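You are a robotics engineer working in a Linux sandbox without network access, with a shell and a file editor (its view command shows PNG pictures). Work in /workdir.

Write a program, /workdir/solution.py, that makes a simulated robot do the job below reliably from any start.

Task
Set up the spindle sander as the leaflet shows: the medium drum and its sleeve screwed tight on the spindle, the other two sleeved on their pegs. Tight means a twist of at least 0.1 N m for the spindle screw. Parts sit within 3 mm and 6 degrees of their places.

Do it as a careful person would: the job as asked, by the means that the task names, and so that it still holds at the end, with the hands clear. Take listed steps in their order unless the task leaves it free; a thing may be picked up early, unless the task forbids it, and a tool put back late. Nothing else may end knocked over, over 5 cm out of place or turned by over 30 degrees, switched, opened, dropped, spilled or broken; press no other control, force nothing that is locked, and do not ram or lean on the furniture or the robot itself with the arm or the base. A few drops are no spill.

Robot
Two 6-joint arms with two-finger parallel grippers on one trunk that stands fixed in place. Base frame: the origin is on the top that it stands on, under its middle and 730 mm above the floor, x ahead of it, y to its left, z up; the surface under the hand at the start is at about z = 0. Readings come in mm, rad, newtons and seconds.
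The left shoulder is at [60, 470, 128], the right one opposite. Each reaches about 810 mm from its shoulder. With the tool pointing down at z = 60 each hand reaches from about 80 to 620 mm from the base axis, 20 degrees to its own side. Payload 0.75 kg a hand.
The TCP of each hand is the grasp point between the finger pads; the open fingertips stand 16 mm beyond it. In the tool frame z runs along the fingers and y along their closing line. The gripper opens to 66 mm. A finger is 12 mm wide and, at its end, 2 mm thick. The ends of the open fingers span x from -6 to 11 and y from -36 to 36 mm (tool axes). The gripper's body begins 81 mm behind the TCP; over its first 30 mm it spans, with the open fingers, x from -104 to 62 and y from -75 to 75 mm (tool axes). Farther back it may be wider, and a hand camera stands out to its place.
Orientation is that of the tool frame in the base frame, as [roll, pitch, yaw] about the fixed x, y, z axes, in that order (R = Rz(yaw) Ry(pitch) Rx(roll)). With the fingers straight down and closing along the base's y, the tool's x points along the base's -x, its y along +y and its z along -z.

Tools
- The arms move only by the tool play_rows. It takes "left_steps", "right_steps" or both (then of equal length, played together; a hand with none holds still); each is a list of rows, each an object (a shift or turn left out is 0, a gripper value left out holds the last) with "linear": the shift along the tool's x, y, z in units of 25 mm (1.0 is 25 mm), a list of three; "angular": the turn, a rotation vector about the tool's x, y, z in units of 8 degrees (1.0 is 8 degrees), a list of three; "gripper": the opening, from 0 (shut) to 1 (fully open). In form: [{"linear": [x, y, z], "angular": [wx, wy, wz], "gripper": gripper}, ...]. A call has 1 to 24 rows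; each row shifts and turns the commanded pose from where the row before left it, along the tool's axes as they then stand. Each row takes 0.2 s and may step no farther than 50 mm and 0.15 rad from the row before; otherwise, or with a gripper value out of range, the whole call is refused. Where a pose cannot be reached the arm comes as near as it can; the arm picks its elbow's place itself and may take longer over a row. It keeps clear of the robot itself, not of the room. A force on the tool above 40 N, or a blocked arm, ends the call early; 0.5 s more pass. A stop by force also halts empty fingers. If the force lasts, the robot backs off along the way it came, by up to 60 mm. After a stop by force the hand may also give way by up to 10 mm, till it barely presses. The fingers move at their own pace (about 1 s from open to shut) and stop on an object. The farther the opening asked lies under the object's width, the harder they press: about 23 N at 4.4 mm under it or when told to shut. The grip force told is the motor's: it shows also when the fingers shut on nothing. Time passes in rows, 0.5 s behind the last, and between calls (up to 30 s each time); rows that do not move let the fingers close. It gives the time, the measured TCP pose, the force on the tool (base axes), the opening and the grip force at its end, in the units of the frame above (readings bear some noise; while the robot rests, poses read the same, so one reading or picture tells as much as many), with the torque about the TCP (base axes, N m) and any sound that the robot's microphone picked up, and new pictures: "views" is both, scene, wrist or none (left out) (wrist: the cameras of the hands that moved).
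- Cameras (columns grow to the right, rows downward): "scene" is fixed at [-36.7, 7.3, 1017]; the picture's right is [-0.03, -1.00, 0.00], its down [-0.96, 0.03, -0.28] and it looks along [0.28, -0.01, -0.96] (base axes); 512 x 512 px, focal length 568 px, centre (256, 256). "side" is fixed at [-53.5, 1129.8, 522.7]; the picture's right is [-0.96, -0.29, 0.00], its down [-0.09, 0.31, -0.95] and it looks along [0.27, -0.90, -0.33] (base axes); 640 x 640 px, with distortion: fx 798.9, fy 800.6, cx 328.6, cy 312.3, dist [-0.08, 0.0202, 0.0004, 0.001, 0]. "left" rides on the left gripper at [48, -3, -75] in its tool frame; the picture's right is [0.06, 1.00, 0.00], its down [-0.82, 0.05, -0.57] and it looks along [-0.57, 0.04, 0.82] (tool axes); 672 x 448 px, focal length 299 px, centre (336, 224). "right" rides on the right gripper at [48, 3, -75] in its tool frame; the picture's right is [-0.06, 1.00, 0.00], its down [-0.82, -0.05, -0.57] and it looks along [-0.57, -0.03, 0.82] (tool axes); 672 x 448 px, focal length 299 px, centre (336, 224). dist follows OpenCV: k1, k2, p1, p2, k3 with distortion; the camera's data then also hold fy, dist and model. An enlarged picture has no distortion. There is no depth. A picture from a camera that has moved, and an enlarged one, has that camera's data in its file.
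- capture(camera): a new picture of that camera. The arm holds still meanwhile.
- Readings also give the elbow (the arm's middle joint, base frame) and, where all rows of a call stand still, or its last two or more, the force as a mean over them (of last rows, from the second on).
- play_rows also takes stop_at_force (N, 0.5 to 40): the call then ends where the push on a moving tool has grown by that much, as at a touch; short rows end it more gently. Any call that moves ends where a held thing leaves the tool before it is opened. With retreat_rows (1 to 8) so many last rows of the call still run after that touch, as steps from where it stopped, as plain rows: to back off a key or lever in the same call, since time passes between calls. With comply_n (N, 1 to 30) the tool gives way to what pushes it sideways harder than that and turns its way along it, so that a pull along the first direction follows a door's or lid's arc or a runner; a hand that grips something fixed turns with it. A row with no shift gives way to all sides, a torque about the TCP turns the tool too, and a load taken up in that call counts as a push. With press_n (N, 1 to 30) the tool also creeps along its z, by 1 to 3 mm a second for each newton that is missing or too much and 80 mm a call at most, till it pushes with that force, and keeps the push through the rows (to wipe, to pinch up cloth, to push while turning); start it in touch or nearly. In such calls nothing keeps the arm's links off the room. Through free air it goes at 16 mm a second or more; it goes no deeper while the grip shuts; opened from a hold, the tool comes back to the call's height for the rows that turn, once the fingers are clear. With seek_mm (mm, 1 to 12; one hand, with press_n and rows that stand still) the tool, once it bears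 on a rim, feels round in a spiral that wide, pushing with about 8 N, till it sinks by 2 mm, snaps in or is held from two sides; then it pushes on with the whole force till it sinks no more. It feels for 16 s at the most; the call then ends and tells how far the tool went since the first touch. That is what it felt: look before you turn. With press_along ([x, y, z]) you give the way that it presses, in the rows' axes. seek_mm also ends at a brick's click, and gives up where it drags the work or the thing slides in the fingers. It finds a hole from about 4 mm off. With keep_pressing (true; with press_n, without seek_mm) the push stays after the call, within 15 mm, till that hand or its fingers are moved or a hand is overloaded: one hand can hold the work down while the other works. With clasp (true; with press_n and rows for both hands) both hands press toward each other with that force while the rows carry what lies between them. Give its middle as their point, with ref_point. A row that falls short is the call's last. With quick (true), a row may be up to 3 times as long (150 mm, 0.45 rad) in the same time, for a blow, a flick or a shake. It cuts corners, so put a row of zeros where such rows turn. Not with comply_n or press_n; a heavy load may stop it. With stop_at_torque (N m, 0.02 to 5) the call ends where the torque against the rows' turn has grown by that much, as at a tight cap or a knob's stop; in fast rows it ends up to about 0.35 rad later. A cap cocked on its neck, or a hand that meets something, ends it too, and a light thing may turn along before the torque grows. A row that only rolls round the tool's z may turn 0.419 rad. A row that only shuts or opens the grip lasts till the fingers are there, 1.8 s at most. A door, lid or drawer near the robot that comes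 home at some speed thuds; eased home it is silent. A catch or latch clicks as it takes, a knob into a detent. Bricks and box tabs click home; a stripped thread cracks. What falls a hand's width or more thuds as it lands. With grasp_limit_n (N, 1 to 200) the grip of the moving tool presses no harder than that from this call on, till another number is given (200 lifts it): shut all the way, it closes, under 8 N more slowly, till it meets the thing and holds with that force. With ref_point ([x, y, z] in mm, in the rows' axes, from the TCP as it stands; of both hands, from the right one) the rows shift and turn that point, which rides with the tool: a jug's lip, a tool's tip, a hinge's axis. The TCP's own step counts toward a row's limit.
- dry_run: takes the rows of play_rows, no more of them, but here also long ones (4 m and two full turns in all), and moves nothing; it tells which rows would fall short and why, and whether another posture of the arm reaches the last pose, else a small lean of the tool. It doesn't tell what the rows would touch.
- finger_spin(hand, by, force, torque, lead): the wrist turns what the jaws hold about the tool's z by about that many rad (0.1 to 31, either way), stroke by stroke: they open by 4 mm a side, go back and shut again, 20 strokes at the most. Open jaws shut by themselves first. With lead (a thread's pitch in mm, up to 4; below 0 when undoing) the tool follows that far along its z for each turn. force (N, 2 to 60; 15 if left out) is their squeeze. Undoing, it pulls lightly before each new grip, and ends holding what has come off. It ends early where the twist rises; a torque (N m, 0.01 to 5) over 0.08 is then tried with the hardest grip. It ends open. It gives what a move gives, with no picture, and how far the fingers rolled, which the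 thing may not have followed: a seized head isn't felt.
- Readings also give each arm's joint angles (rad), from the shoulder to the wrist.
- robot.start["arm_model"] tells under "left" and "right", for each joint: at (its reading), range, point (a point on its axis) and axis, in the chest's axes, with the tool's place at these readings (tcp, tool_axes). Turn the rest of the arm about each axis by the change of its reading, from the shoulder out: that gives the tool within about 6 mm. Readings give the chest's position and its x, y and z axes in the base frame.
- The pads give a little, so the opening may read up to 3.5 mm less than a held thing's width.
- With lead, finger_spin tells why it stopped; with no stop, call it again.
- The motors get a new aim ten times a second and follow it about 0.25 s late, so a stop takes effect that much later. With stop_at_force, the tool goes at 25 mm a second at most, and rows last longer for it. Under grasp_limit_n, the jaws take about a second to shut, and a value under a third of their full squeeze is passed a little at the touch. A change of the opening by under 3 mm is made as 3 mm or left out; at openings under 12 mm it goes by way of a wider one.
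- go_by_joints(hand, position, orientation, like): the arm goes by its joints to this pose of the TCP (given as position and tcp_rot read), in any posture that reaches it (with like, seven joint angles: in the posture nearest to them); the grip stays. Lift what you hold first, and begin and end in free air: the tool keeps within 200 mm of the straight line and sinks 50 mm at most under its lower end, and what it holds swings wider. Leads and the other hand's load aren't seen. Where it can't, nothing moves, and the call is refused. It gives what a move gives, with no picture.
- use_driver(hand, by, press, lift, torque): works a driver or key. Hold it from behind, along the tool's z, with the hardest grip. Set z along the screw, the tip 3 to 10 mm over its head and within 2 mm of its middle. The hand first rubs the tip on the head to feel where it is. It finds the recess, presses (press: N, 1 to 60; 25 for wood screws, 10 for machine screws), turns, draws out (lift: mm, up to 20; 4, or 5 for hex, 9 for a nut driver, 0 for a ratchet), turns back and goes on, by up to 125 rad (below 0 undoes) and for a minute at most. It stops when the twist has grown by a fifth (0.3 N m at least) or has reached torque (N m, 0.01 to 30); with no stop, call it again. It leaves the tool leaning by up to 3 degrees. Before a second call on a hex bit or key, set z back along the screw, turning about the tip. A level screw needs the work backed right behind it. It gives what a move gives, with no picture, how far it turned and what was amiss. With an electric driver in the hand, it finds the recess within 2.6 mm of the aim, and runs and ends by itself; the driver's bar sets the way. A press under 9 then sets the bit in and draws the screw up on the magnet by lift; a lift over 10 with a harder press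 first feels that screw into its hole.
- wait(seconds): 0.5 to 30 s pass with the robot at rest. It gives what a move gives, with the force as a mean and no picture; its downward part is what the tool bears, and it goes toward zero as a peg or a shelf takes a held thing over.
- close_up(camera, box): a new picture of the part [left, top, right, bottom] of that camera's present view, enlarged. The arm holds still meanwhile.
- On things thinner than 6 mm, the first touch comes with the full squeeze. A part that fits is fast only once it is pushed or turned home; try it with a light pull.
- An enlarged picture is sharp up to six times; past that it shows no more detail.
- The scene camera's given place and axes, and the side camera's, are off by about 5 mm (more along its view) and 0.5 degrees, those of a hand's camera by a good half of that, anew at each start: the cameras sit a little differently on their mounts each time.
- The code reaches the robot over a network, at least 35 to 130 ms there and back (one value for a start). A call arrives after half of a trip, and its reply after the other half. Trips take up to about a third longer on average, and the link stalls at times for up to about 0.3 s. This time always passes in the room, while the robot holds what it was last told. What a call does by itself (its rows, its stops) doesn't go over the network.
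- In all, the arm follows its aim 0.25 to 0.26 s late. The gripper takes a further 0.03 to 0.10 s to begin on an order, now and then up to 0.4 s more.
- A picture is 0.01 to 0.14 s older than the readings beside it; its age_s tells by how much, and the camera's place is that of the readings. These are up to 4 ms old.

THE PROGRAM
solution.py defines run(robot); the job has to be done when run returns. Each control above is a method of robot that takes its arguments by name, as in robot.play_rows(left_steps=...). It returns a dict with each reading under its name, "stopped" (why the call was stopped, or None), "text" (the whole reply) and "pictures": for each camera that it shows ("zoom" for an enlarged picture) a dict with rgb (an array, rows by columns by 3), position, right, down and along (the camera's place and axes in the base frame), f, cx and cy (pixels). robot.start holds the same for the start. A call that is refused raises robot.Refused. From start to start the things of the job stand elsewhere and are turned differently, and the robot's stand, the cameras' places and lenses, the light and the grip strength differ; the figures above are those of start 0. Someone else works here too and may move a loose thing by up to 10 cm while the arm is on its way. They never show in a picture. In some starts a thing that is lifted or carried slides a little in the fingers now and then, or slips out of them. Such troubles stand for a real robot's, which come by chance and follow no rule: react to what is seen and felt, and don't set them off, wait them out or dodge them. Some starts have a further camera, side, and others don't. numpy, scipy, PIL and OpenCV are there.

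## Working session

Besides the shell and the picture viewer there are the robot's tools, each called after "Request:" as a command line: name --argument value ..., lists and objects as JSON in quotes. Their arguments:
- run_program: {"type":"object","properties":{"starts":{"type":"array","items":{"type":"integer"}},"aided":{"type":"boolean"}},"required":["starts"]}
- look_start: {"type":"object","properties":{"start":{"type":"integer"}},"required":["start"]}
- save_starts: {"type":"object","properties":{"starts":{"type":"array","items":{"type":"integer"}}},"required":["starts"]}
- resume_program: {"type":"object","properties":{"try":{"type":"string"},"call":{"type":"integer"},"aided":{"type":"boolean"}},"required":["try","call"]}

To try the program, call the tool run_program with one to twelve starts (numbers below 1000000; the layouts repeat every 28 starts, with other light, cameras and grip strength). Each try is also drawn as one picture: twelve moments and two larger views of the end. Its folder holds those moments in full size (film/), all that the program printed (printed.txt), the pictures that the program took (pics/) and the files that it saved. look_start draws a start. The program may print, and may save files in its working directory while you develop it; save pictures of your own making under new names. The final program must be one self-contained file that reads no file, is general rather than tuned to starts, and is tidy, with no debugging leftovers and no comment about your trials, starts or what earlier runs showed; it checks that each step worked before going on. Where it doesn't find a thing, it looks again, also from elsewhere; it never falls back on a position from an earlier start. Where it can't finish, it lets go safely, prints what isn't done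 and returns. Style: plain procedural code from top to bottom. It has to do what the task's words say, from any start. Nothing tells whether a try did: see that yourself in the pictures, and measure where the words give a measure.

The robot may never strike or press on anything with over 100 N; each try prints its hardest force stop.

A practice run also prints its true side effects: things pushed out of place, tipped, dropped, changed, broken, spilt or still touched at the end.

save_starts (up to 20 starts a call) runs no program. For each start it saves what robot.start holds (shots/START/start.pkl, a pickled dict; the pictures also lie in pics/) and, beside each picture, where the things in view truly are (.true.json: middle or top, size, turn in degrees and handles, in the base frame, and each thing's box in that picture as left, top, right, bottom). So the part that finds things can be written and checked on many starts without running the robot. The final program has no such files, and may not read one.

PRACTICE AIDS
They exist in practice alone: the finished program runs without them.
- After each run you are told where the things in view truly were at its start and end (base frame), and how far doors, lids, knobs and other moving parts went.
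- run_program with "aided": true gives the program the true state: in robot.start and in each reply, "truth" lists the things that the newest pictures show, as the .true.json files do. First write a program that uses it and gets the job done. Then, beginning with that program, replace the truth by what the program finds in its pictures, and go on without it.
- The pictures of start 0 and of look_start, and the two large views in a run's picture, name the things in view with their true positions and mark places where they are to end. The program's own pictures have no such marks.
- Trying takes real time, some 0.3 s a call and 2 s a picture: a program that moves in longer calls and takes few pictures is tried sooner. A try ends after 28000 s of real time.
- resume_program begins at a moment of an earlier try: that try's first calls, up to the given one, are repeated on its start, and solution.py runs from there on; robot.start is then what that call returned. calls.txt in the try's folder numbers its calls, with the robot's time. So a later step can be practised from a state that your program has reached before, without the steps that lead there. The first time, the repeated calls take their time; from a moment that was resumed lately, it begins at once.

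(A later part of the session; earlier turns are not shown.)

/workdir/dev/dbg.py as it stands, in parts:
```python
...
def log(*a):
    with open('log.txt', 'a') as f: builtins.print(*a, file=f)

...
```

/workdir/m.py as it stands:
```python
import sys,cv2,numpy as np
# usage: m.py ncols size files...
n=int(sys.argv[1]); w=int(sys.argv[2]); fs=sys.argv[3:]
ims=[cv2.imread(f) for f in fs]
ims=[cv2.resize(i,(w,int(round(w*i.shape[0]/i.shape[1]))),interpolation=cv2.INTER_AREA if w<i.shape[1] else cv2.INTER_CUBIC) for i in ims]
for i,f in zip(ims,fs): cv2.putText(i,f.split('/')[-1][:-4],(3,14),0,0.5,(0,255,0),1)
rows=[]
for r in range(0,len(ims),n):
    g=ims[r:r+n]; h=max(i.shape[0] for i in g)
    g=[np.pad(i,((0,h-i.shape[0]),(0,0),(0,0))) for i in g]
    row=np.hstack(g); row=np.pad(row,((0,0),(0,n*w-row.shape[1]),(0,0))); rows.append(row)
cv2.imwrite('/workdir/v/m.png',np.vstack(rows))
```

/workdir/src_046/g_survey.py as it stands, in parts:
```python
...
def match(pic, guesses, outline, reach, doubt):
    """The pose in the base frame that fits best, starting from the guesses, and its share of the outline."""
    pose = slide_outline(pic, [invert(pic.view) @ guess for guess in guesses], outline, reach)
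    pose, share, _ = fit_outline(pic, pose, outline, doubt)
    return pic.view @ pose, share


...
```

```bash
cd /workdir && cat lgs lgq; grep -h "DROP" runs/046_start*/log.txt | tr '\n' ';'; echo; grep -n -A60 "===== large sleeve 0" runs/046_start146/log.txt | cut -c1-200 | head -70
```

```text
#!/bin/bash
# lgs run from to : log section
awk -v a="$2" -v b="$3" '$0 ~ "^===== "a {p=1} p && b != "" && $0 ~ "^(=====|dump) "b {exit} p' runs/$1/log.txt | grep -v "^travel\|   sink" | cut -c1-${4:-150}
#!/bin/bash
./lgs "$1" "$2" "$3" 125 | grep -v "  sander\|pick miss\|^sander\|shifts\|^survey\|^ hover\|  changed"
DROP washer 57.7 146.6;DROP throat ring 59.2 463.8;DROP clamp disc 2.9 547.2;DROP large drum 2.9 858.8;DROP small drum 2.9 913.6;DROP washer 52.3 132.0;DROP medium drum 2.1 323.1;DROP throat ring 2.1 460.0;DROP clamp disc 57.0 592.0;DROP large drum 57.0 883.3;DROP small drum 57.0 1020.6;DROP clamp disc 57.3 535.2;DROP screw 59.3 741.9;DROP large drum 57.3 957.5;DROP small drum 57.3 1088.0;DROP large sleeve 57.1 1293.6;DROP small sleeve 57.1 1451.4;DROP washer 1.6 197.6;DROP medium drum 4.1 284.9;DROP medium sleeve 3.8 505.9;DROP throat ring 4.1 918.7;DROP screw 4.5 1226.9;DROP washer 53.3 139.2;DROP screw 1.6 528.2;DROP washer 59.8 136.3;DROP medium drum 54.6 272.3;DROP throat ring 54.6 441.3;DROP clamp disc 54.8 563.9;DROP screw 56.3 714.6;DROP large drum 54.8 981.6;DROP small drum 54.8 1116.4;DROP washer 53.3 139.6;DROP clamp disc 58.6 401.4;DROP washer 53.3 151.4;DROP clamp disc 53.5 525.9;DROP screw 59.7 676.4;DROP large drum 53.5 908.9;
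423:===== large sleeve 0 842.8
424-plan large sleeve 9.4 right -30 842.8 
425-travel right 0.11 0.0 1.7 [32. 26.] 0.3
426-  part large sleeve 138 0.79 [ 334.48 -338.13   45.71] [ 0.1   5.22 -1.42] [-0.  0.  1.] [0.79]
427-  shifts {'small sleeve': 4, 'large sleeve': 5}
428-  part large sleeve 139 0.83 [ 334.54 -339.07   46.55] [ 0.16  4.27 -0.58] [-0.  0.  1.] [0.83]
429-  part large sleeve 140 0.76 [ 334.46 -339.02   46.28] [-0.09  0.05 -0.28] [-0.  0.  1.] [0.76]
430-  pick miss [-0.24  0.72 -1.04]
431-   sink -2.5 2.1 [0.3 0.  0.6]
432-   sink -1.5 1.6 [0.4 0.5 2.1]
433-   sink -0.5 0.2 [0.9 0.9 1.5]
434-  at grasp [-1.04  0.46 -0.15] [0.9 0.9 1.5] 870.1
435-  width -1.7 6.8
436-  held large sleeve 141 0.88 [-0.23 -0.01  0.7 ] [-0.05  0.07 -0.  ] y 0.03
437-travel right 0.0 0.0 0.6 [30. 35.] 0.0
438-  sander 142 0.89 47 [-2.11  1.21  3.17] [ 0.01 -0.07 -0.11]
439-  changed 0.68 4.9
440-  held large sleeve 143 0.55 [ 2.49  0.67 -1.52] [ 0.59 -0.97 -0.  ] y 0.12
441-  sander 144 0.98 47 [-0.11  0.11  0.76] [ 0.02 -0.07 -0.11]
442-  changed 0.95 3.9
443-  held large sleeve 145 0.94 [-1.26 -0.5  -1.2 ] [-0.32  0.03 -0.  ] y -0.05
444-  sander 146 0.91 51 [-0.22  0.03 -0.42] [-0.    0.   -0.01]
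445- hover [0.99 1.22 1.54] [ 0.28 -0.35] [ 2.9 10.9  2.5]
446-  sander 147 0.87 47 [-0.2   0.28  0.7 ] [ 0.02  0.   -0.  ]
447- hover [ 0.2  -0.49  4.1 ] [-0.12  0.16] [2.6 9.7 2.1]
448-   sink -2.5 2.3 [2.4 9.4 2.5]
449-   sink -1.5 2.5 [2.1 9.1 2. ]
450-   sink -0.5 1.9 [1.2 5.6 0.3]
451-   sink 0.5 0.7 [2.2 7.9 2. ]
452-  changed 0.64 3.6
453-  held large sleeve 148 0.72 [ 3.04  0.14 -0.22] [ 0.17 -5.2   0.01] y -0.07
454-  sander 149 0.85 55 [-0.07 -0.04 -0.81] [-0.01  0.02  0.02]
455- entered [-1.52 -1.89 -4.76] [3.28 3.64] [2.2 7.9 2. ]
456-   sink -2.5 34.5 [-0.1  2.2 10.9]
457-   sink 0.5 31.3 [-0.5  0.4 10.2]
458-   sink 3.5 22.6 [-1.5 -2.3  7.1]
459-   sink 6.5 16.8 [-1.6  1.   9.2]
460-   sink 9.5 9.3 [-0.8 -2.1  8. ]
461-   sink 12.5 4.4 [-1.2  0.3  7.2]
462- down 4.4 [5.79 4.23 4.41] [-1.88 -0.82] [-1.2  0.3  7.2]
463-  sander 150 0.9 46 [-0.35 -0.78  0.12] [-0.01  0.01 -0.07]
464-  post large sleeve 151 0.48 [-0.87  1.09  2.54] [0.42 0.48 0.37 0.39 0.33] [-0.6  2.5  6.2  8.8 13.1]
465-dump large sleeve call 530
466-===== small sleeve 0 921.0
467-plan small sleeve 7.1 right -30 921.0 
468-travel right 0.22 0.0 3.2 [10. 70.] 0.0
469-  part small sleeve 152 0.79 [ 294.77 -266.91   47.23] [0.05 0.52 0.45] [-0. -0.  1.] [0.79]
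470-  shifts {'small sleeve': 1}
471-  part small sleeve 153 0.79 [ 294.39 -267.64   46.82] [ 0.01 -0.48  0.64] [-0.  0.  1.] [0.79]
472-  part small sleeve 154 0.68 [ 294.55 -267.28   47.22] [0.16 0.36 0.4 ] [-0.  0.  1.] [0.68]
473-  pick miss [-1.19 -0.61  2.29]
474-   sink -2.5 2.5 [-0.1  1.2  1.6]
475-   sink -1.5 2.1 [ 0.6 -0.3  2.6]
476-   sink -0.5 0.9 [-0.3 -0.4  1.2]
477-   sink 0.5 0.9 [-0.3  0.5  1.2]
478-   sink 1.5 0.4 [0.3 0.9 1.8]
479-  at grasp [-0.61 -0.16 -0.42] [0.3 0.9 1.8] 943.9
480-  width -1.1 7.3
481-  held small sleeve 155 0.85 [-0.45 -0.2   0.55] [-0.17  0.04 -0.  ] y -0.03
482-travel right 0.0 0.0 1.6 [71. 35.] 0.0
483-  sander 156 0.99 67 [-0.83 -0.65 -0.41] [-0.01 -0.03 -0.06]
```

```bash
cd /workdir && cat dev/dbg.py; ls runs/046_start146 | tr '\n' ' ' | cut -c1-600; ls runs/046_start146 | grep -E "14[3-9]|15[01]"
```

```text
def overlay(pic, items, scale=1):
    im = cv2.resize(np.clip(255 * (pic.rgb / 255.) ** 0.75, 0, 255).astype(np.uint8), None, fx=scale, fy=scale, interpolation=cv2.INTER_CUBIC)
    for k, (pose, outline, held) in enumerate(items):
        e = visible_edges(pic, pose, outline, held)
        for u in project(pic, carry(pose, e[:, :3])):
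            cv2.circle(im, (int(((u[0] + .5) * scale - .5) * 16), int(((u[1] + .5) * scale - .5) * 16)), 14, [(0, 255, 255), (255, 0, 255), (0, 255, 0)][k % 3], -1, cv2.LINE_AA, 4)
    return im


DBG = Record(n=0, verbose=False, keep=True, more={})
import builtins


def log(*a):
    with open('log.txt', 'a') as f: builtins.print(*a, file=f)

np.set_printoptions(precision=2, suppress=True, linewidth=170)


def savepic(pic, f):
    import pickle
    pickle.dump(('bench', Record(f=pic.f, centre=pic.centre, view=pic.view, held=None, png=cv2.imencode('.png', pic.rgb)[1], free=np.packbits(pic.free)), []), open(f, 'wb'))


def show(tag, pic, items):
    DBG.n += 1
    cv2.imwrite('d%03d_%s.jpg' % (DBG.n, tag.replace(' ', '_')), overlay(pic, items)[..., ::-1], [cv2.IMWRITE_JPEG_QUALITY, 90])
    if items and DBG.keep:
        import pickle
        pickle.dump((tag, Record(f=pic.f, centre=pic.centre, view=pic.view, held=pic.held, png=cv2.imencode('.png', pic.rgb)[1], free=np.packbits(pic.free)), [i[0] for i in items]), open('d%03d.pkl' % DBG.n, 'wb'))
    return DBG.n
bench12.pkl bench152.pkl bench542.pkl bench602.pkl calls.txt clamp_disc.pkl d001.pkl d001_sander.jpg d002.pkl d002_sander.jpg d003.pkl d003_sander.jpg d004.pkl d004_sander.jpg d005.pkl d005_sander.jpg d006.pkl d006_sander.jpg d007.pkl d007_sander.jpg d008.pkl d008_sander.jpg d009.pkl d009_sander.jpg d010.pkl d010_sander.jpg d011.pkl d011_part.jpg d012.pkl d012_over.jpg d013.pkl d013_part.jpg d014.pkl d014_part.jpg d015.pkl d015_held.jpg d016.pkl d016_sander.jpg d017.pkl d017_part.jpg d018.pkl d018_over.jpg d019.pkl d019_part.jpg d020.pkl d020_part.jpg d021.pkl d021_held.jpg d022.pkl d022_sande
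d143.pkl
d143_held.jpg
d144.pkl
d144_sander.jpg
d145.pkl
d145_held.jpg
d146.pkl
d146_sander.jpg
d147.pkl
d147_sander.jpg
d148.pkl
d148_held.jpg
d149.pkl
d149_sander.jpg
d150.pkl
d150_sander.jpg
d151.pkl
d151_post.jpg
```

```bash
cd /workdir/runs/046_start146 && python3 /workdir/m.py 3 560 d141_held.jpg d143_held.jpg d145_held.jpg d148_held.jpg d149_sander.jpg d151_post.jpg
```

```text
(no output)
```

View /workdir/v/m.png

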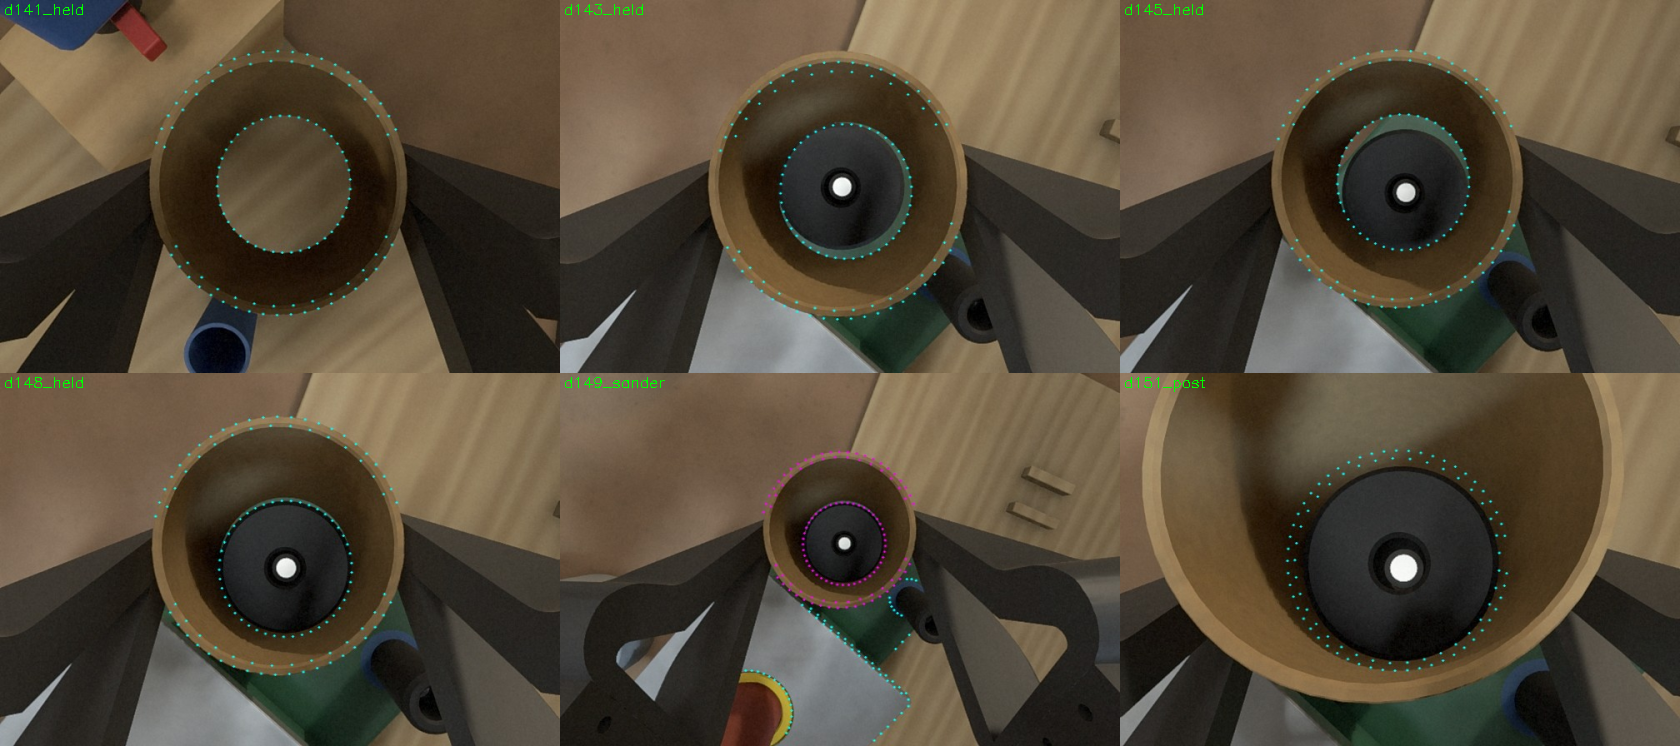

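```bash
cd /workdir && cat src/c_edges.py | sed -n 1,215p; python3 - <<'E'
import glob,re,collections
import numpy as np
d=collections.defaultdict(list)
for f in glob.glob('runs/04[0-6]*/log.txt'):
    for l in open(f):
        m=re.match(r'  post (\D+) (\d+) ([\d.]+) \[([^\]]*)\]',l)
        if m: d[m[1]].append((float(m[3]),float(m[4].split()[2]),f[5:17],m[2]))
for k,v in d.items():
    s=sorted(x for x in v if abs(x[1])<5 or (k=='screw' and x[1]<9))
    print(k,len(s),[x[0] for x in s[:8]],'median',s[len(s)//2][0], 'h range',np.percentile([x[1] for x in s],[0,5,50,95,100]).round(1))
E
```

```text
# ---------------------------------------------------------------- outlines: rows of point and tangent

def line_edges(a, b, count):
    a, b = np.array(a, float), np.array(b, float)
    steps = (np.arange(count)[:, None] + 0.5) / count
    return np.c_[a + steps * (b - a), np.tile(unit(b - a), (count, 1))]


def circle_edges(centre, radius, count):
    angles = (np.arange(count) + 0.5) * 2 * np.pi / count
    c, s = np.cos(angles), np.sin(angles)
    return np.c_[centre + radius * np.c_[c, s, 0 * c], -s, c, 0 * c]


def flank_edges(centre, radius, low, high, eye, count):
    """The two straight sides of an upright cylinder as they show from the eye."""
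    dx, dy = eye[0] - centre[0], eye[1] - centre[1]
    if np.hypot(dx, dy) < radius + 1:
        return np.zeros((0, 6))
    angles = np.arctan2(dy, dx) + np.array([-1, 1]) * np.arccos(radius / np.hypot(dx, dy))
    feet = np.array(centre[:2]) + radius * np.c_[np.cos(angles), np.sin(angles)]
    return np.vstack([line_edges([*foot, low], [*foot, high], count) for foot in feet])


def behind_cylinder(points, eye, radius, low, high):
    """Which points an upright cylinder about the z axis hides from the eye."""
    ray = eye - points
    rise = np.where(np.abs(ray[:, 2]) < 1e-6, 1e-6, ray[:, 2])
    ends = np.sort(np.c_[low - points[:, 2], high - points[:, 2]] / rise[:, None], axis=1)
    first, last = np.maximum(ends[:, 0], 0), np.minimum(ends[:, 1], 1)
    nearest = -(points[:, :2] * ray[:, :2]).sum(1) / ((ray[:, :2] ** 2).sum(1) + 1e-9)
    closest = points[:, :2] + np.clip(nearest, first, last)[:, None] * ray[:, :2]
    return (first < last) & (np.linalg.norm(closest, axis=1) < radius)


def rim_edges(profile, eye, count):
    """Where the circles of a turned profile, given as (radius, z) corners, are outline from the eye."""
    profile = np.array(profile, float)
    faces = np.diff(profile, axis=0)
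    found = []
    for (radius, z), before, after in zip(profile[1:-1], faces[:-1], faces[1:]):
        edges = circle_edges([0, 0, z], radius, count)
        ray = eye - edges[:, :3]
        outward = (ray[:, :2] * edges[:, :2]).sum(1) / radius
        facing = [face[1] * outward - face[0] * ray[:, 2] for face in (before, after)]
        found.append(edges[facing[0] * facing[1] < 0])
    return np.vstack(found)


def screw_edges(eye, shank=True):
    part = PARTS['screw']
    head = np.vstack([rim_edges([(0, SHANK_LENGTH), (part.r, SHANK_LENGTH), (part.r, part.h - 1.3),
                                 (HEAD_FACE, part.h), (0, part.h)], eye, 28),
                      flank_edges((0, 0), part.r, SHANK_LENGTH, part.h - 1.3, eye, 2)])
    if eye[2] > part.h + 0.25 * np.hypot(*eye[:2]):
        face = circle_edges([0, 0, part.h], HEAD_FACE, 22)
        head = np.vstack([head, face[face[:, :2] @ eye[:2] > 0], circle_edges([0, 0, part.h], HEAD_RECESS, 16)])
    if not shank:
        return head
    shank = np.vstack([rim_edges([(0, 0), (SHANK_RADIUS - part.rim, 0), (SHANK_RADIUS, part.rim),
                                  (SHANK_RADIUS, SHANK_LENGTH)], eye, 24),
                       flank_edges((0, 0), SHANK_RADIUS, 1, SHANK_LENGTH - 0.5, eye, 16)])
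    return np.vstack([shank[~behind_cylinder(shank[:, :3], eye, part.r + 0.2, SHANK_LENGTH, part.h)],
                      head[~behind_cylinder(head[:, :3], eye, SHANK_RADIUS + 0.2, 0, SHANK_LENGTH)]])


def part_edges(name, eye):
    """A part's outline and the mouth of its bore as they show from the eye, in the part's frame."""
    if name == 'screw':
        return screw_edges(eye)
    p = PARTS[name]
    edges = [rim_edges([(0, 0), (p.r - p.rim, 0), (p.r, p.rim), (p.r, p.h - p.rim), (p.r - p.rim, p.h), (0, p.h)],
                       eye, 56),
             flank_edges((0, 0), p.r, p.rim, p.h - p.rim, eye, max(1, int(p.h / 4)))]
    if not -5 < eye[2] < p.h + 5:
        near, far = (p.h - p.mouth, p.mouth) if eye[2] > 0 else (p.mouth, p.h - p.mouth)
        far = DISC_RECESS if name == 'clamp disc' else far
        bore = circle_edges([0, 0, far], p.bore, int(20 + p.bore))
        through = bore[:, :2] + (eye[:2] - bore[:, :2]) * (near - far) / (eye[2] - far)
        edges += [circle_edges([0, 0, near], p.bore, int(12 + p.bore)),
                  bore[np.linalg.norm(through, axis=1) < p.bore - 0.5]]
    if p.colour in METALS:
        level = p.h if eye[2] > 0 else 0
        face = circle_edges([0, 0, level], p.r - p.rim, 56)
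        edges += [face[face[:, :2] @ eye[:2] > p.r ** 2], circle_edges([0, 0, level], p.bore + p.mouth, 16)]
    return np.vstack(edges)


def behind_handle(points, eye):
    """Which points the driver's handle hides from an eye that faces its patch."""
    flat = DRIVER.r - HANDLE_ROUND
    return np.any([behind_cylinder(points - [flat, y, 0], eye - [flat, y, 0], HANDLE_ROUND + 0.3, HANDLE_LOW + 5, DRIVER.h)
                   for y in np.linspace(-flat, flat, 7)], axis=0)


def driver_edges(eye, lowest=0, patched=True):
    """The driver's outline above a level, as it shows from an eye on its x side, which may bear a patch."""
    flat, low, high = DRIVER.r - HANDLE_ROUND, HANDLE_LOW + HANDLE_ROUND, DRIVER.h - HANDLE_ROUND
    sides = np.vstack([flank_edges((x, y), HANDLE_ROUND, low, high, eye, 20) for x in (-flat, flat) for y in (-flat, flat)])
    bearing = (sides[:, 1] - eye[1]) / (eye[0] - sides[:, 0])
    edges = [sides[(bearing > bearing.max() - 1e-9) | (bearing < bearing.min() + 1e-9)]]
    for z, outward in ((low, -1), (high, 1)):
        corner = np.array([flat if outward * (eye[2] - z) < HANDLE_ROUND else -flat, 0, z])
        ray = unit((eye - corner) * [1, 0, 1])
        end = corner + outward * HANDLE_ROUND * np.array([-ray[2], 0, ray[0]])
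        edges.append(line_edges(end - [0, flat, 0], end + [0, flat, 0], 14))
    if patched:
        patch = [(DRIVER.r + 0.3, side * PATCH_HALF, z)
                 for side, z in ((-1, PATCH_LOW), (1, PATCH_LOW), (1, PATCH_TOP), (-1, PATCH_TOP))]
        edges += [line_edges(a, b, 14) for a, b in zip(patch, np.roll(patch, 1, 0))]
    rims = np.vstack([circle_edges([0, 0, NOSE_LOW], NOSE_RADIUS, 40), circle_edges([0, 0, POINT_TOP], BIT_RADIUS, 20)])
    shaft = np.vstack([flank_edges((0, 0), SHAFT_RADIUS, BIT_TOP, NOSE_LOW, eye, 24),
                       flank_edges((0, 0), BIT_RADIUS, POINT_TOP + 2, BIT_TOP, eye, 6)])
    shaft = shaft[~behind_cylinder(shaft[:, :3], eye, NOSE_RADIUS + 0.5, NOSE_LOW, low)]
    below = np.vstack([rims[rims[:, 0] > 0], shaft])
    return np.vstack([*edges, below[(below[:, 2] > lowest) & ~behind_handle(below[:, :3], eye)]])


def handle_outline(lowest, patched):
    """The driver's outline about the place where it is gripped."""
    middle = DRIVER.grip * UP
    return lambda eye: driver_edges(eye + middle, lowest, patched) - np.r_[middle, 0, 0, 0]


def table_levels(slant):
    """The levels at which a side of the table shows an edge when seen at that slant from outside."""
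    return [0, TABLE_UNDER] if slant > 0.25 else [0]


def past_table(edges, eye):
    """Those of the sander's edges that its table does not hide from the eye."""
    through = edges[:, :2] + (eye[:2] - edges[:, :2]) * (HOLE_FLOOR / 2 - edges[:, 2:3]) / (eye[2] - edges[:, 2:3])
    return edges[(edges[:, 2] > HOLE_FLOOR / 2) | (np.abs(through) > np.add(TABLE_HALF, 4)).any(1)]


def sander_edges(eye, fitted=(), held=''):
    """The sander's sharp edges that show from the eye with the fitted parts on it, and a held sleeve's drum."""
    a, b = TABLE_HALF
    edges = []
    for s in (-1, 1):
        edges += [line_edges([s * a, -b, z], [s * a, b, z], 24) for z in table_levels((s * eye[0] - a) / eye[2])]
        edges += [line_edges([-a, s * b, z], [a, s * b, z], 24) for z in table_levels((s * eye[1] - b) / eye[2])]
    hole = circle_edges([0, 0, 0], HOLE_RADIUS, 44)
    edges.append(hole[((eye[:2] - hole[:, :2]) * hole[:, :2]).sum(1) > -HOLE_RADIUS * 35])
    if 'medium drum' not in fitted:
        edges.append(circle_edges([0, 0, SPINDLE_TOP - 0.5], 3.15, 14))
    low = [circle_edges([*LARGE_PEG, PAD_TOP], LARGE_PAD, 36), circle_edges([*SMALL_PEG, PAD_TOP], SMALL_PAD, 26)]
    if eye[0] < PLATE_END:
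        low.append(line_edges([PLATE_END, -62, PLATE_TOP - 1.5], [PLATE_END, 62, PLATE_TOP - 1.5], 14))
    for s in (-1, 1):
        if s * eye[1] < PLATE_HALF:
            low.append(line_edges([90, s * PLATE_HALF, PLATE_TOP - 1.5], [172, s * PLATE_HALF, PLATE_TOP - 1.5], 9))
    edges = np.vstack(edges + [past_table(np.vstack(low), eye)])
    posts = [((0, 0), SPINDLE_RADIUS, HOLE_FLOOR, SPINDLE_TOP - 3), (LARGE_PEG, SPINDLE_RADIUS, PLATE_TOP, PEG_TOP),
             (SMALL_PEG, SPINDLE_RADIUS, PLATE_TOP, PEG_TOP)]
    posts += [(p.seat[:2], p.r, p.seat[2], p.seat[2] + p.h) for p in map(PARTS.get, fitted) if p.h > 30]
    for (x, y), radius, bottom, top in posts:
        edges = edges[~behind_cylinder(edges[:, :3] - [x, y, 0], eye - [x, y, 0], radius + 1, bottom, top)]
    if held.endswith('sleeve'):
        drum, seat = held.replace('sleeve', 'drum'), PARTS[held].seat
        edges = np.vstack([edges, past_table(part_edges(drum, eye - seat) + [*seat, 0, 0, 0], eye)])
    return edges


def rectangle_edges(centre, half, spacing):
    corners = np.add(centre, np.array([[-1, -1, 0], [1, -1, 0], [1, 1, 0], [-1, 1, 0]]) * [*half, 0])
    return np.vstack([line_edges(a, b, int(np.linalg.norm(b - a) / spacing)) for a, b in zip(corners, np.roll(corners, 1, 0))])


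def board_edges(eye):
    return np.vstack([rectangle_edges([0, 0, 0], BOARD_HALF, 14),
                      rectangle_edges(TOOL_BLOCK + BLOCK_TOP * UP, BLOCK_HALF, 14)])


def leaflet_edges(eye):
    """The lower part of the leaflet's border, about the middle of its foot."""
    left, right, upward = [0, LEAFLET_HALF, 0], [0, -LEAFLET_HALF, 0], about_y(LEAFLET_LEAN) @ (120 * UP)
    return np.vstack([line_edges(left, right, 40), line_edges(left, left + upward, 20), line_edges(right, right + upward, 20)])


def finger_corners(opening, side):
    """The line that bounds a finger in its hand's camera: outer edge, tip and inner edge, in tool axes."""
    y = opening / 2 + np.array([15.9, 1.1, 0, 0, 3.5])
    return np.c_[[13.6, 8, 8, -2, -14.4], side * y, [-13.6, 16.4, 16.4, 16.2, -18.8]]


def finger_edges(opening):
    corners = [finger_corners(opening, side) for side in (-1, 1)]
    return np.vstack([line_edges(c[i], c[i + 1], count) for c in corners for i, count in ((0, 14), (2, 8), (3, 14))])


# ---------------------------------------------------------------- matching outlines to pictures

def project(pic, points):
    """Pixels of points given in the camera's frame."""
    return points[..., :2] / np.maximum(points[..., 2:], 1e-3) * pic.f + pic.centre


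def project_edges(pic, pose, edges):
    """Pixels and unit tangents of a thing's edges, for its pose in the camera's frame."""
    pixels = project(pic, carry(pose, edges[:, :3]))
    return pixels, unit(project(pic, carry(pose, edges[:, :3] + 0.1 * edges[:, 3:])) - pixels)


def in_sight(pic, points, held=True):
    """Which points, in the camera's frame, lie in the picture and behind neither fingers nor held part."""
    pixels = np.round(np.clip(project(pic, points), -1e4, 1e4)).astype(int)
    rows, columns = pic.free.shape
    seen = (points[:, 2] > 20) & (pixels >= 0).all(1) & (pixels < [columns, rows]).all(1)
    seen[seen] = pic.free[pixels[seen, 1], pixels[seen, 0]]
    if held and pic.held is not None:
        part, back = THINGS[pic.held[0]], invert(pic.held[1])
        points, eye = carry(back, points), back[:3, 3]
washer 36 [0.53, 0.57, 0.57, 0.57, 0.58, 0.58, 0.6, 0.61] median 0.65 h range [-2.2 -1.6  1.2  2.6  2.8]
medium drum 43 [0.13, 0.15, 0.15, 0.18, 0.18, 0.19, 0.19, 0.72] median 0.84 h range [-0.2 -0.1  0.5  1.   1.3]
medium sleeve 37 [0.19, 0.7, 0.7, 0.7, 0.71, 0.71, 0.71, 0.73] median 0.77 h range [-0.7  0.1  0.8  1.1  1.2]
throat ring 42 [0.0, 0.0, 0.0, 0.39, 0.42, 0.6, 0.75, 0.76] median 0.97 h range [-0.6 -0.3  0.   2.9  3.9]
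clamp disc 39 [0.25, 0.38, 0.4, 0.42, 0.43, 0.79, 0.86, 0.86] median 0.92 h range [-0.5 -0.1  1.   1.7  2.7]
screw 90 [0.17, 0.19, 0.19, 0.19, 0.19, 0.2, 0.2, 0.22] median 0.29 h range [-0.9 -0.4  2.4  6.2  7.3]
large drum 30 [0.15, 0.15, 0.2, 0.89, 0.9, 0.9, 0.91, 0.92] median 0.97 h range [-0.3 -0.   0.6  0.9  2.4]
small drum 27 [0.83, 0.83, 0.83, 0.83, 0.84, 0.84, 0.85, 0.85] median 0.88 h range [-0.3 -0.1  0.4  0.8  0.9]
large sleeve 29 [0.29, 0.35, 0.48, 0.61, 0.67, 0.7, 0.7, 0.7] median 0.73 h range [-0.5 -0.1  0.8  1.5  2.5]
small sleeve 27 [0.49, 0.68, 0.7, 0.71, 0.72, 0.74, 0.75, 0.75] median 0.77 h range [-0.4 -0.2  0.7  1.3  1.6]
```

```bash
cd /workdir && sed -n 215,351p src/c_edges.py; cat dev/lib.py | head -40; grep -H "  post .*sleeve" runs/04[0-6]*/log.txt | awk '$6<0.69' | cut -c1-150
```

```text
        points, eye = carry(back, points), back[:3, 3]
        seen &= ~behind_cylinder(points, eye, SHAFT_RADIUS + 0.5 if part is DRIVER else part.r + 1.5, -1, part.h + 1)
        if part is DRIVER:
            seen &= ~behind_handle(points, eye)
    return seen


def visible_edges(pic, pose, outline, held=True):
    edges = outline(invert(pose)[:3, 3])
    return edges[in_sight(pic, carry(pose, edges[:, :3]), held)]


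def sample(image, pixels):
    return cv2.remap(image, pixels.astype(np.float32), None, cv2.INTER_LINEAR, borderMode=cv2.BORDER_REPLICATE)


def search_across(pic, pixels, tangents, reach):
    """For each pixel the normal, the way along it to the clearest colour step, and that step's size."""
    normals = tangents[:, ::-1] * [1, -1]
    offsets = np.arange(-reach - 1.5, reach + 1.6, 0.5)
    grid = pixels[:, None] + offsets[None, :, None] * normals[:, None]
    profile = sum(sample(pic.image, grid + k * tangents[:, None]) for k in (-1.2, 0, 1.2)) / 3
    step = np.linalg.norm(profile[:, 4:] - profile[:, :-4], axis=2)
    before, here, after = step[:, :-2], step[:, 1:-1], step[:, 2:]
    offsets = offsets[3:-3]
    peaks = here * (here >= before) * (here >= after)
    best = np.argmax(np.sqrt(peaks) * np.exp(-0.5 * (offsets / reach) ** 2), axis=1)
    a, b, c, size = (values[np.arange(len(best)), best] for values in (before, here, after, peaks))
    return normals, offsets[best] + 0.25 * np.clip((a - c) / np.minimum(a - 2 * b + c, -1e-6), -1, 1), size


def fit_outline(pic, pose, outline, doubt, reaches=(6, 4, 3, 2), held=True):
    """Refines a pose in the camera's frame. doubt gives the leeway of its six numbers, in its own axes.

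    Returns the pose, the share of the visible outline that lies on an edge, and how many points do.
    """
    start, share, count = pose, 0.0, 0
    stiffness = np.diag(1 / np.square(doubt))
    for reach in reaches:
        edges = visible_edges(pic, pose, outline, held)
        if len(edges) < 12:
            return pose, 0.0, 0
        pixels, tangents = project_edges(pic, pose, edges)
        normals, offsets, size = search_across(pic, pixels, tangents, reach)
        goal = (pixels * normals).sum(1) + offsets
        trust = np.clip((size - 3) / 12, 0, 1)
        for width in (reach / 2, reach / 3, reach / 4, reach / 4):
            points = carry(pose, edges[:, :3])
            miss = (project(pic, points) * normals).sum(1) - goal
            depth = points[:, 2:]
            slope = np.c_[normals, -(points[:, :2] * normals).sum(1) / depth[:, 0]] * pic.f / depth @ pose[:3, :3]
            jacobian = np.c_[slope, np.cross(edges[:, :3], slope)]
            weight = trust / (1 + (miss / width) ** 2) ** 2
            strayed = invert(start) @ pose
            pull = stiffness @ np.r_[strayed[:3, 3], turn_vector(strayed[:3, :3])]
            pose = pose @ nudge(-np.linalg.solve(jacobian.T @ (weight[:, None] * jacobian) + stiffness,
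                                                 jacobian.T @ (weight * miss) + pull))
        count = int(((np.abs(miss) < 1.0) & (size > 5)).sum())
        share = count / len(edges)
    return pose, share, count


def edge_maps(pic):
    """For eight directions, how clearly the picture shows an edge that runs that way."""
    if pic.maps is None:
        image = cv2.GaussianBlur(pic.image, (0, 0), 1.2)
        across, down = cv2.Sobel(image, -1, 1, 0) / 8, cv2.Sobel(image, -1, 0, 1) / 8
        xx, xy, yy = (across * across).sum(2), (across * down).sum(2), (down * down).sum(2)
        slopes = [np.sqrt(np.maximum(s * s * xx - 2 * s * c * xy + c * c * yy, 0))
                  for c, s in zip(np.cos(np.arange(8) * np.pi / 8), np.sin(np.arange(8) * np.pi / 8))]
        maps = np.array([np.clip(slopes[i] - slopes[(i + 4) % 8] - 0.5, 0, None) for i in range(8)], np.float32)
        pic.maps = np.pad(maps / (maps + 3) * pic.free, ((0, 0), (1, 1), (1, 1)))
    return pic.maps


def edge_support(pic, pixels, tangents, shifts):
    """The mean edge clarity under the pixels for each of the shifts."""
    maps = edge_maps(pic)
    way = np.round(np.arctan2(tangents[:, 1], tangents[:, 0]) / np.pi * 8).astype(int) % 8
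    at = np.round(pixels).astype(int)[None] + shifts[:, None] + 1
    columns, rows = np.clip(at[..., 0], 0, maps.shape[2] - 1), np.clip(at[..., 1], 0, maps.shape[1] - 1)
    return maps[way[None], rows, columns].mean(1)


def slide_outline(pic, poses, outline, reach, held=True):
    """Slides each candidate pose over the picture by up to reach pixels; returns the best match."""
    steps = np.arange(-(reach // 2) * 2, reach + 1, 2).astype(int)
    shifts = np.stack(np.meshgrid(steps, steps), -1).reshape(-1, 2)
    best, found = -1.0, poses[0]
    for pose in poses:
        edges = visible_edges(pic, pose, outline, held)
        if len(edges) < 12:
            continue
        support = edge_support(pic, *project_edges(pic, pose, edges), shifts)
        support *= 1 - 0.1 * (shifts ** 2).sum(1) / reach ** 2
        if support.max() > best:
            middle = carry(pose, edges[:, :3].mean(0))
            moved = middle + np.append(shifts[support.argmax()] * middle[2] / pic.f, 0)
            best, found = support.max(), shifted(pose, moved - middle)
    return found


def variants(pose, centre, scales=(1,), turns=((0, 0, 0),)):
    """A pose moved along the line of sight to its centre and turned about that centre, in its own axes."""
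    middle = carry(pose, centre)
    return [shifted(pose @ frame(turn(v), centre - turn(v) @ centre), (scale - 1) * middle)
            for scale in scales for v in turns]


def as_picture(raw):
    """A picture ready for matching, with its camera's pose as told."""
    u, _, v = np.linalg.svd(np.array([raw['right'], raw['down'], raw['along']], float).T)
    rgb = np.ascontiguousarray(raw['rgb'])
    free = np.zeros(rgb.shape[:2], bool)
    free[3:-3, 3:-3] = True
    gain = np.clip(110 / max(np.percentile(rgb, 70), 1), 1, 2.5)
    return Record(rgb=rgb, image=cv2.GaussianBlur(rgb.astype(np.float32), (0, 0), 0.7) * np.float32(gain),
                  f=raw['f'], centre=np.array([raw['cx'], raw['cy']]) - 0.5, view=frame(u @ v, raw['position']),
                  free=free, held=None, maps=None)


def mask_fingers(pic, mount, opening):
    mask = np.zeros(pic.free.shape, np.uint8)
    for side in (-1, 1):
        c = project(pic, carry(invert(mount), finger_corners(opening, side)))
        below = c[4] + 8 * (c[4] - c[3])
        polygon = np.vstack([c, below, [side * 6000, below[1]], [side * 6000, c[0, 1]]])
        cv2.fillPoly(mask, [polygon.round().astype(np.int32)], 1)
    margin = 2 * int(2 + pic.f / 200) + 1
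    pic.free &= cv2.dilate(mask, np.ones((margin, margin), np.uint8)) == 0


def nominal_mount(hand):
    s = SIDE[hand]
    u, _, v = np.linalg.svd(np.array([[0.0597 * s, 0.9982, 0], [-0.8167, 0.0488 * s, -0.575],
                                      [-0.574, 0.0343 * s, 0.818]]).T)
    return frame(u @ v, [47.5, -3.0 * s, -75.3])
import glob,pickle,sys,json; sys.path.insert(0,"/workdir")
for f in sorted(glob.glob('/workdir/src/*.py'))+['/workdir/dev/dbg.py']: exec(compile(open(f).read(),f,'exec'))
def grid(ims,n,w=None):
    if w: ims=[cv2.resize(i,(w,w*i.shape[0]//i.shape[1]),interpolation=cv2.INTER_AREA) for i in ims]
    H=max(i.shape[0] for i in ims); W=max(i.shape[1] for i in ims)
    ims=[np.pad(i,((0,H-i.shape[0]),(0,W-i.shape[1]),(0,0))) for i in ims]
    ims=ims+[ims[0]*0]*(-len(ims)%n)
    cv2.imwrite('/workdir/v/m.png',np.vstack([np.hstack(ims[i:i+n]) for i in range(0,len(ims),n)])[...,::-1])
TN={'washer':'bottom washer','medium drum':'medium rubber drum','medium sleeve':'medium sanding sleeve','throat ring':'throat ring','clamp disc':'clamp disc','screw':'spindle screw','large drum':'large rubber drum','small drum':'small rubber drum','large sleeve':'large sanding sleeve','small sleeve':'small sanding sleeve'}
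def loadpic(f):
    tag,p,poses=pickle.load(open(f,'rb'))
    rgb=cv2.imdecode(p.png,1)
    pic=as_picture(dict(rgb=rgb,right=p.view[:3,0],down=p.view[:3,1],along=p.view[:3,2],position=p.view[:3,3],f=p.f,cx=p.centre[0]+.5,cy=p.centre[1]+.5))
    pic.bare=pic.free.copy(); pic.free=np.unpackbits(p.free)[:rgb.shape[0]*rgb.shape[1]].reshape(rgb.shape[:2]).astype(bool); pic.held=p.held
    return pic,poses
def sub(f,a,b,c=1):
    s=open(f).read(); assert a in s,(f,a); open(f,'w').write(s.replace(a,b,c))
runs/040_start113/log.txt:  post large sleeve 138 0.67 [-0.31 -0.89  1.04] [0.67 0.67 0.39 0.25 0.25] [ 1.   1.3  4.5  7.6 13.7]
runs/041_start129/log.txt:  post small sleeve 158 0.49 [-0.6  -0.84 -0.45] [0.49 0.49 0.48 0.47 0.5 ] [-0.5  2.6  6.6  8.8 13.8]
runs/041_start130/log.txt:  post small sleeve 187 0.68 [-1.04 -0.89  1.22] [0.68 0.68 0.29 0.47 0.5 ] [ 1.2  1.5  4.6  7.5 12.4]
runs/041_start134/log.txt:  post large sleeve 116 0.35 [-0.98 -0.27  1.58] [0.27 0.35 0.31 0.31 0.25] [-0.8  1.6  6.   8.9 13.5]
runs/041_start136/log.txt:  post large sleeve 156 0.61 [ 0.18 -0.06  0.73] [0.61 0.58 0.48 0.3  0.18] [ 0.7  1.2  4.5  7.8 12.7]
runs/046_start143/log.txt:  post large sleeve 155 0.29 [ 0.63 -1.61 -0.49] [0.29 0.3  0.23 0.28 0.25] [-0.5  3.5  7.2  9.2 12.4]
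runs/046_start144/log.txt:  post medium sleeve 61 0.19 [ 0.1   0.46 -0.71] [0.19 0.19 0.11 0.14 0.14] [-0.7  2.1  6.6  9.1 13.1]
runs/046_start146/log.txt:  post large sleeve 151 0.48 [-0.87  1.09  2.54] [0.42 0.48 0.37 0.39 0.33] [-0.6  2.5  6.2  8.8 13.1]
```

```bash
cd /workdir/runs && python3 /workdir/m.py 3 480 040_start113/d138_post.jpg 041_start129/d158_post.jpg 041_start134/d116_post.jpg 041_start136/d156_post.jpg 046_start143/d155_post.jpg 046_start144/d061_post.jpg; cd ..; grep -B14 -A6 "post large sleeve 116" runs/041_start134/log.txt | grep -v "travel" | cut -c1-140; grep -B8 -A3 "post small sleeve 158" runs/041_start129/log.txt | grep -v "travel" | cut -c1-140
```

```text
   sink -2.5 4.0 [-3.5 -1.3  3.9]
   sink -0.9 2.2 [-2.3  0.7  3.7]
   sink 0.1 2.5 [-3.9 -2.9  6.3]
   sink 1.1 2.3 [-5.6 -4.1  9. ]
 down 2.3 [-0.27  0.38  2.31] [ 0.31 -0.46] [-5.6 -4.1  9. ]
  sander 113 0.95 106 [1.14 0.57 1.29] [ 0.32 -0.19 -0.01]
  post small drum 114 0.89 [-1.12 -0.38 -0.12] [0.89 0.87 0.39 0.42 0.57] [-0.1 -0.   5.9  8.9 12.1]
dump small drum call 417
===== large sleeve 0 674.8
sander [0.87 0.55 0.53]
survey 683.6 small sleeve [ 338. -245.   46.  100.]
  sander 115 0.99 130 [-0.19  0.15 -0.5 ] [ 0.12  0.1  -0.03]
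  post large sleeve 116 0.35 [-0.98 -0.27  1.58] [0.27 0.35 0.31 0.31 0.25] [-0.8  1.6  6.   8.9 13.5]
  not on post True
  search 117 [ 320. -128.   80.] [0.23 0.12 0.02]
plan large sleeve 2.7 right 0 695.1 
  part large sleeve 118 0.82 [ 411.32 -256.19   44.78] [ 1.39 -0.22 -1.72] [-0.  0.  1.]
  shifts {'large sleeve': 2}
   sink 0.9 1.0 [1.2 0.5 1.6]
   sink 1.9 -2.1 [0.  0.8 2. ]
  sander 156 0.95 71 [-0.18  0.4   0.44] [ 0.05 -0.01  0.01]
 entered [-0.16  1.16 -8.44] [-0.02 -0.25] [0.  0.8 2. ]
   sink -2.5 1.9 [-0.1  0.7  1.5]
   sink -1.5 0.7 [-0.1 -1.   1.7]
 down 0.7 [0.24 0.17 0.68] [-0.04  0.03] [-0.1 -1.   1.7]
  sander 157 0.76 54 [2.16 1.42 0.41] [-0.   -0.1   0.17]
  post small sleeve 158 0.49 [-0.6  -0.84 -0.45] [0.49 0.49 0.48 0.47 0.5 ] [-0.5  2.6  6.6  8.8 13.8]
dump small sleeve call 559
```

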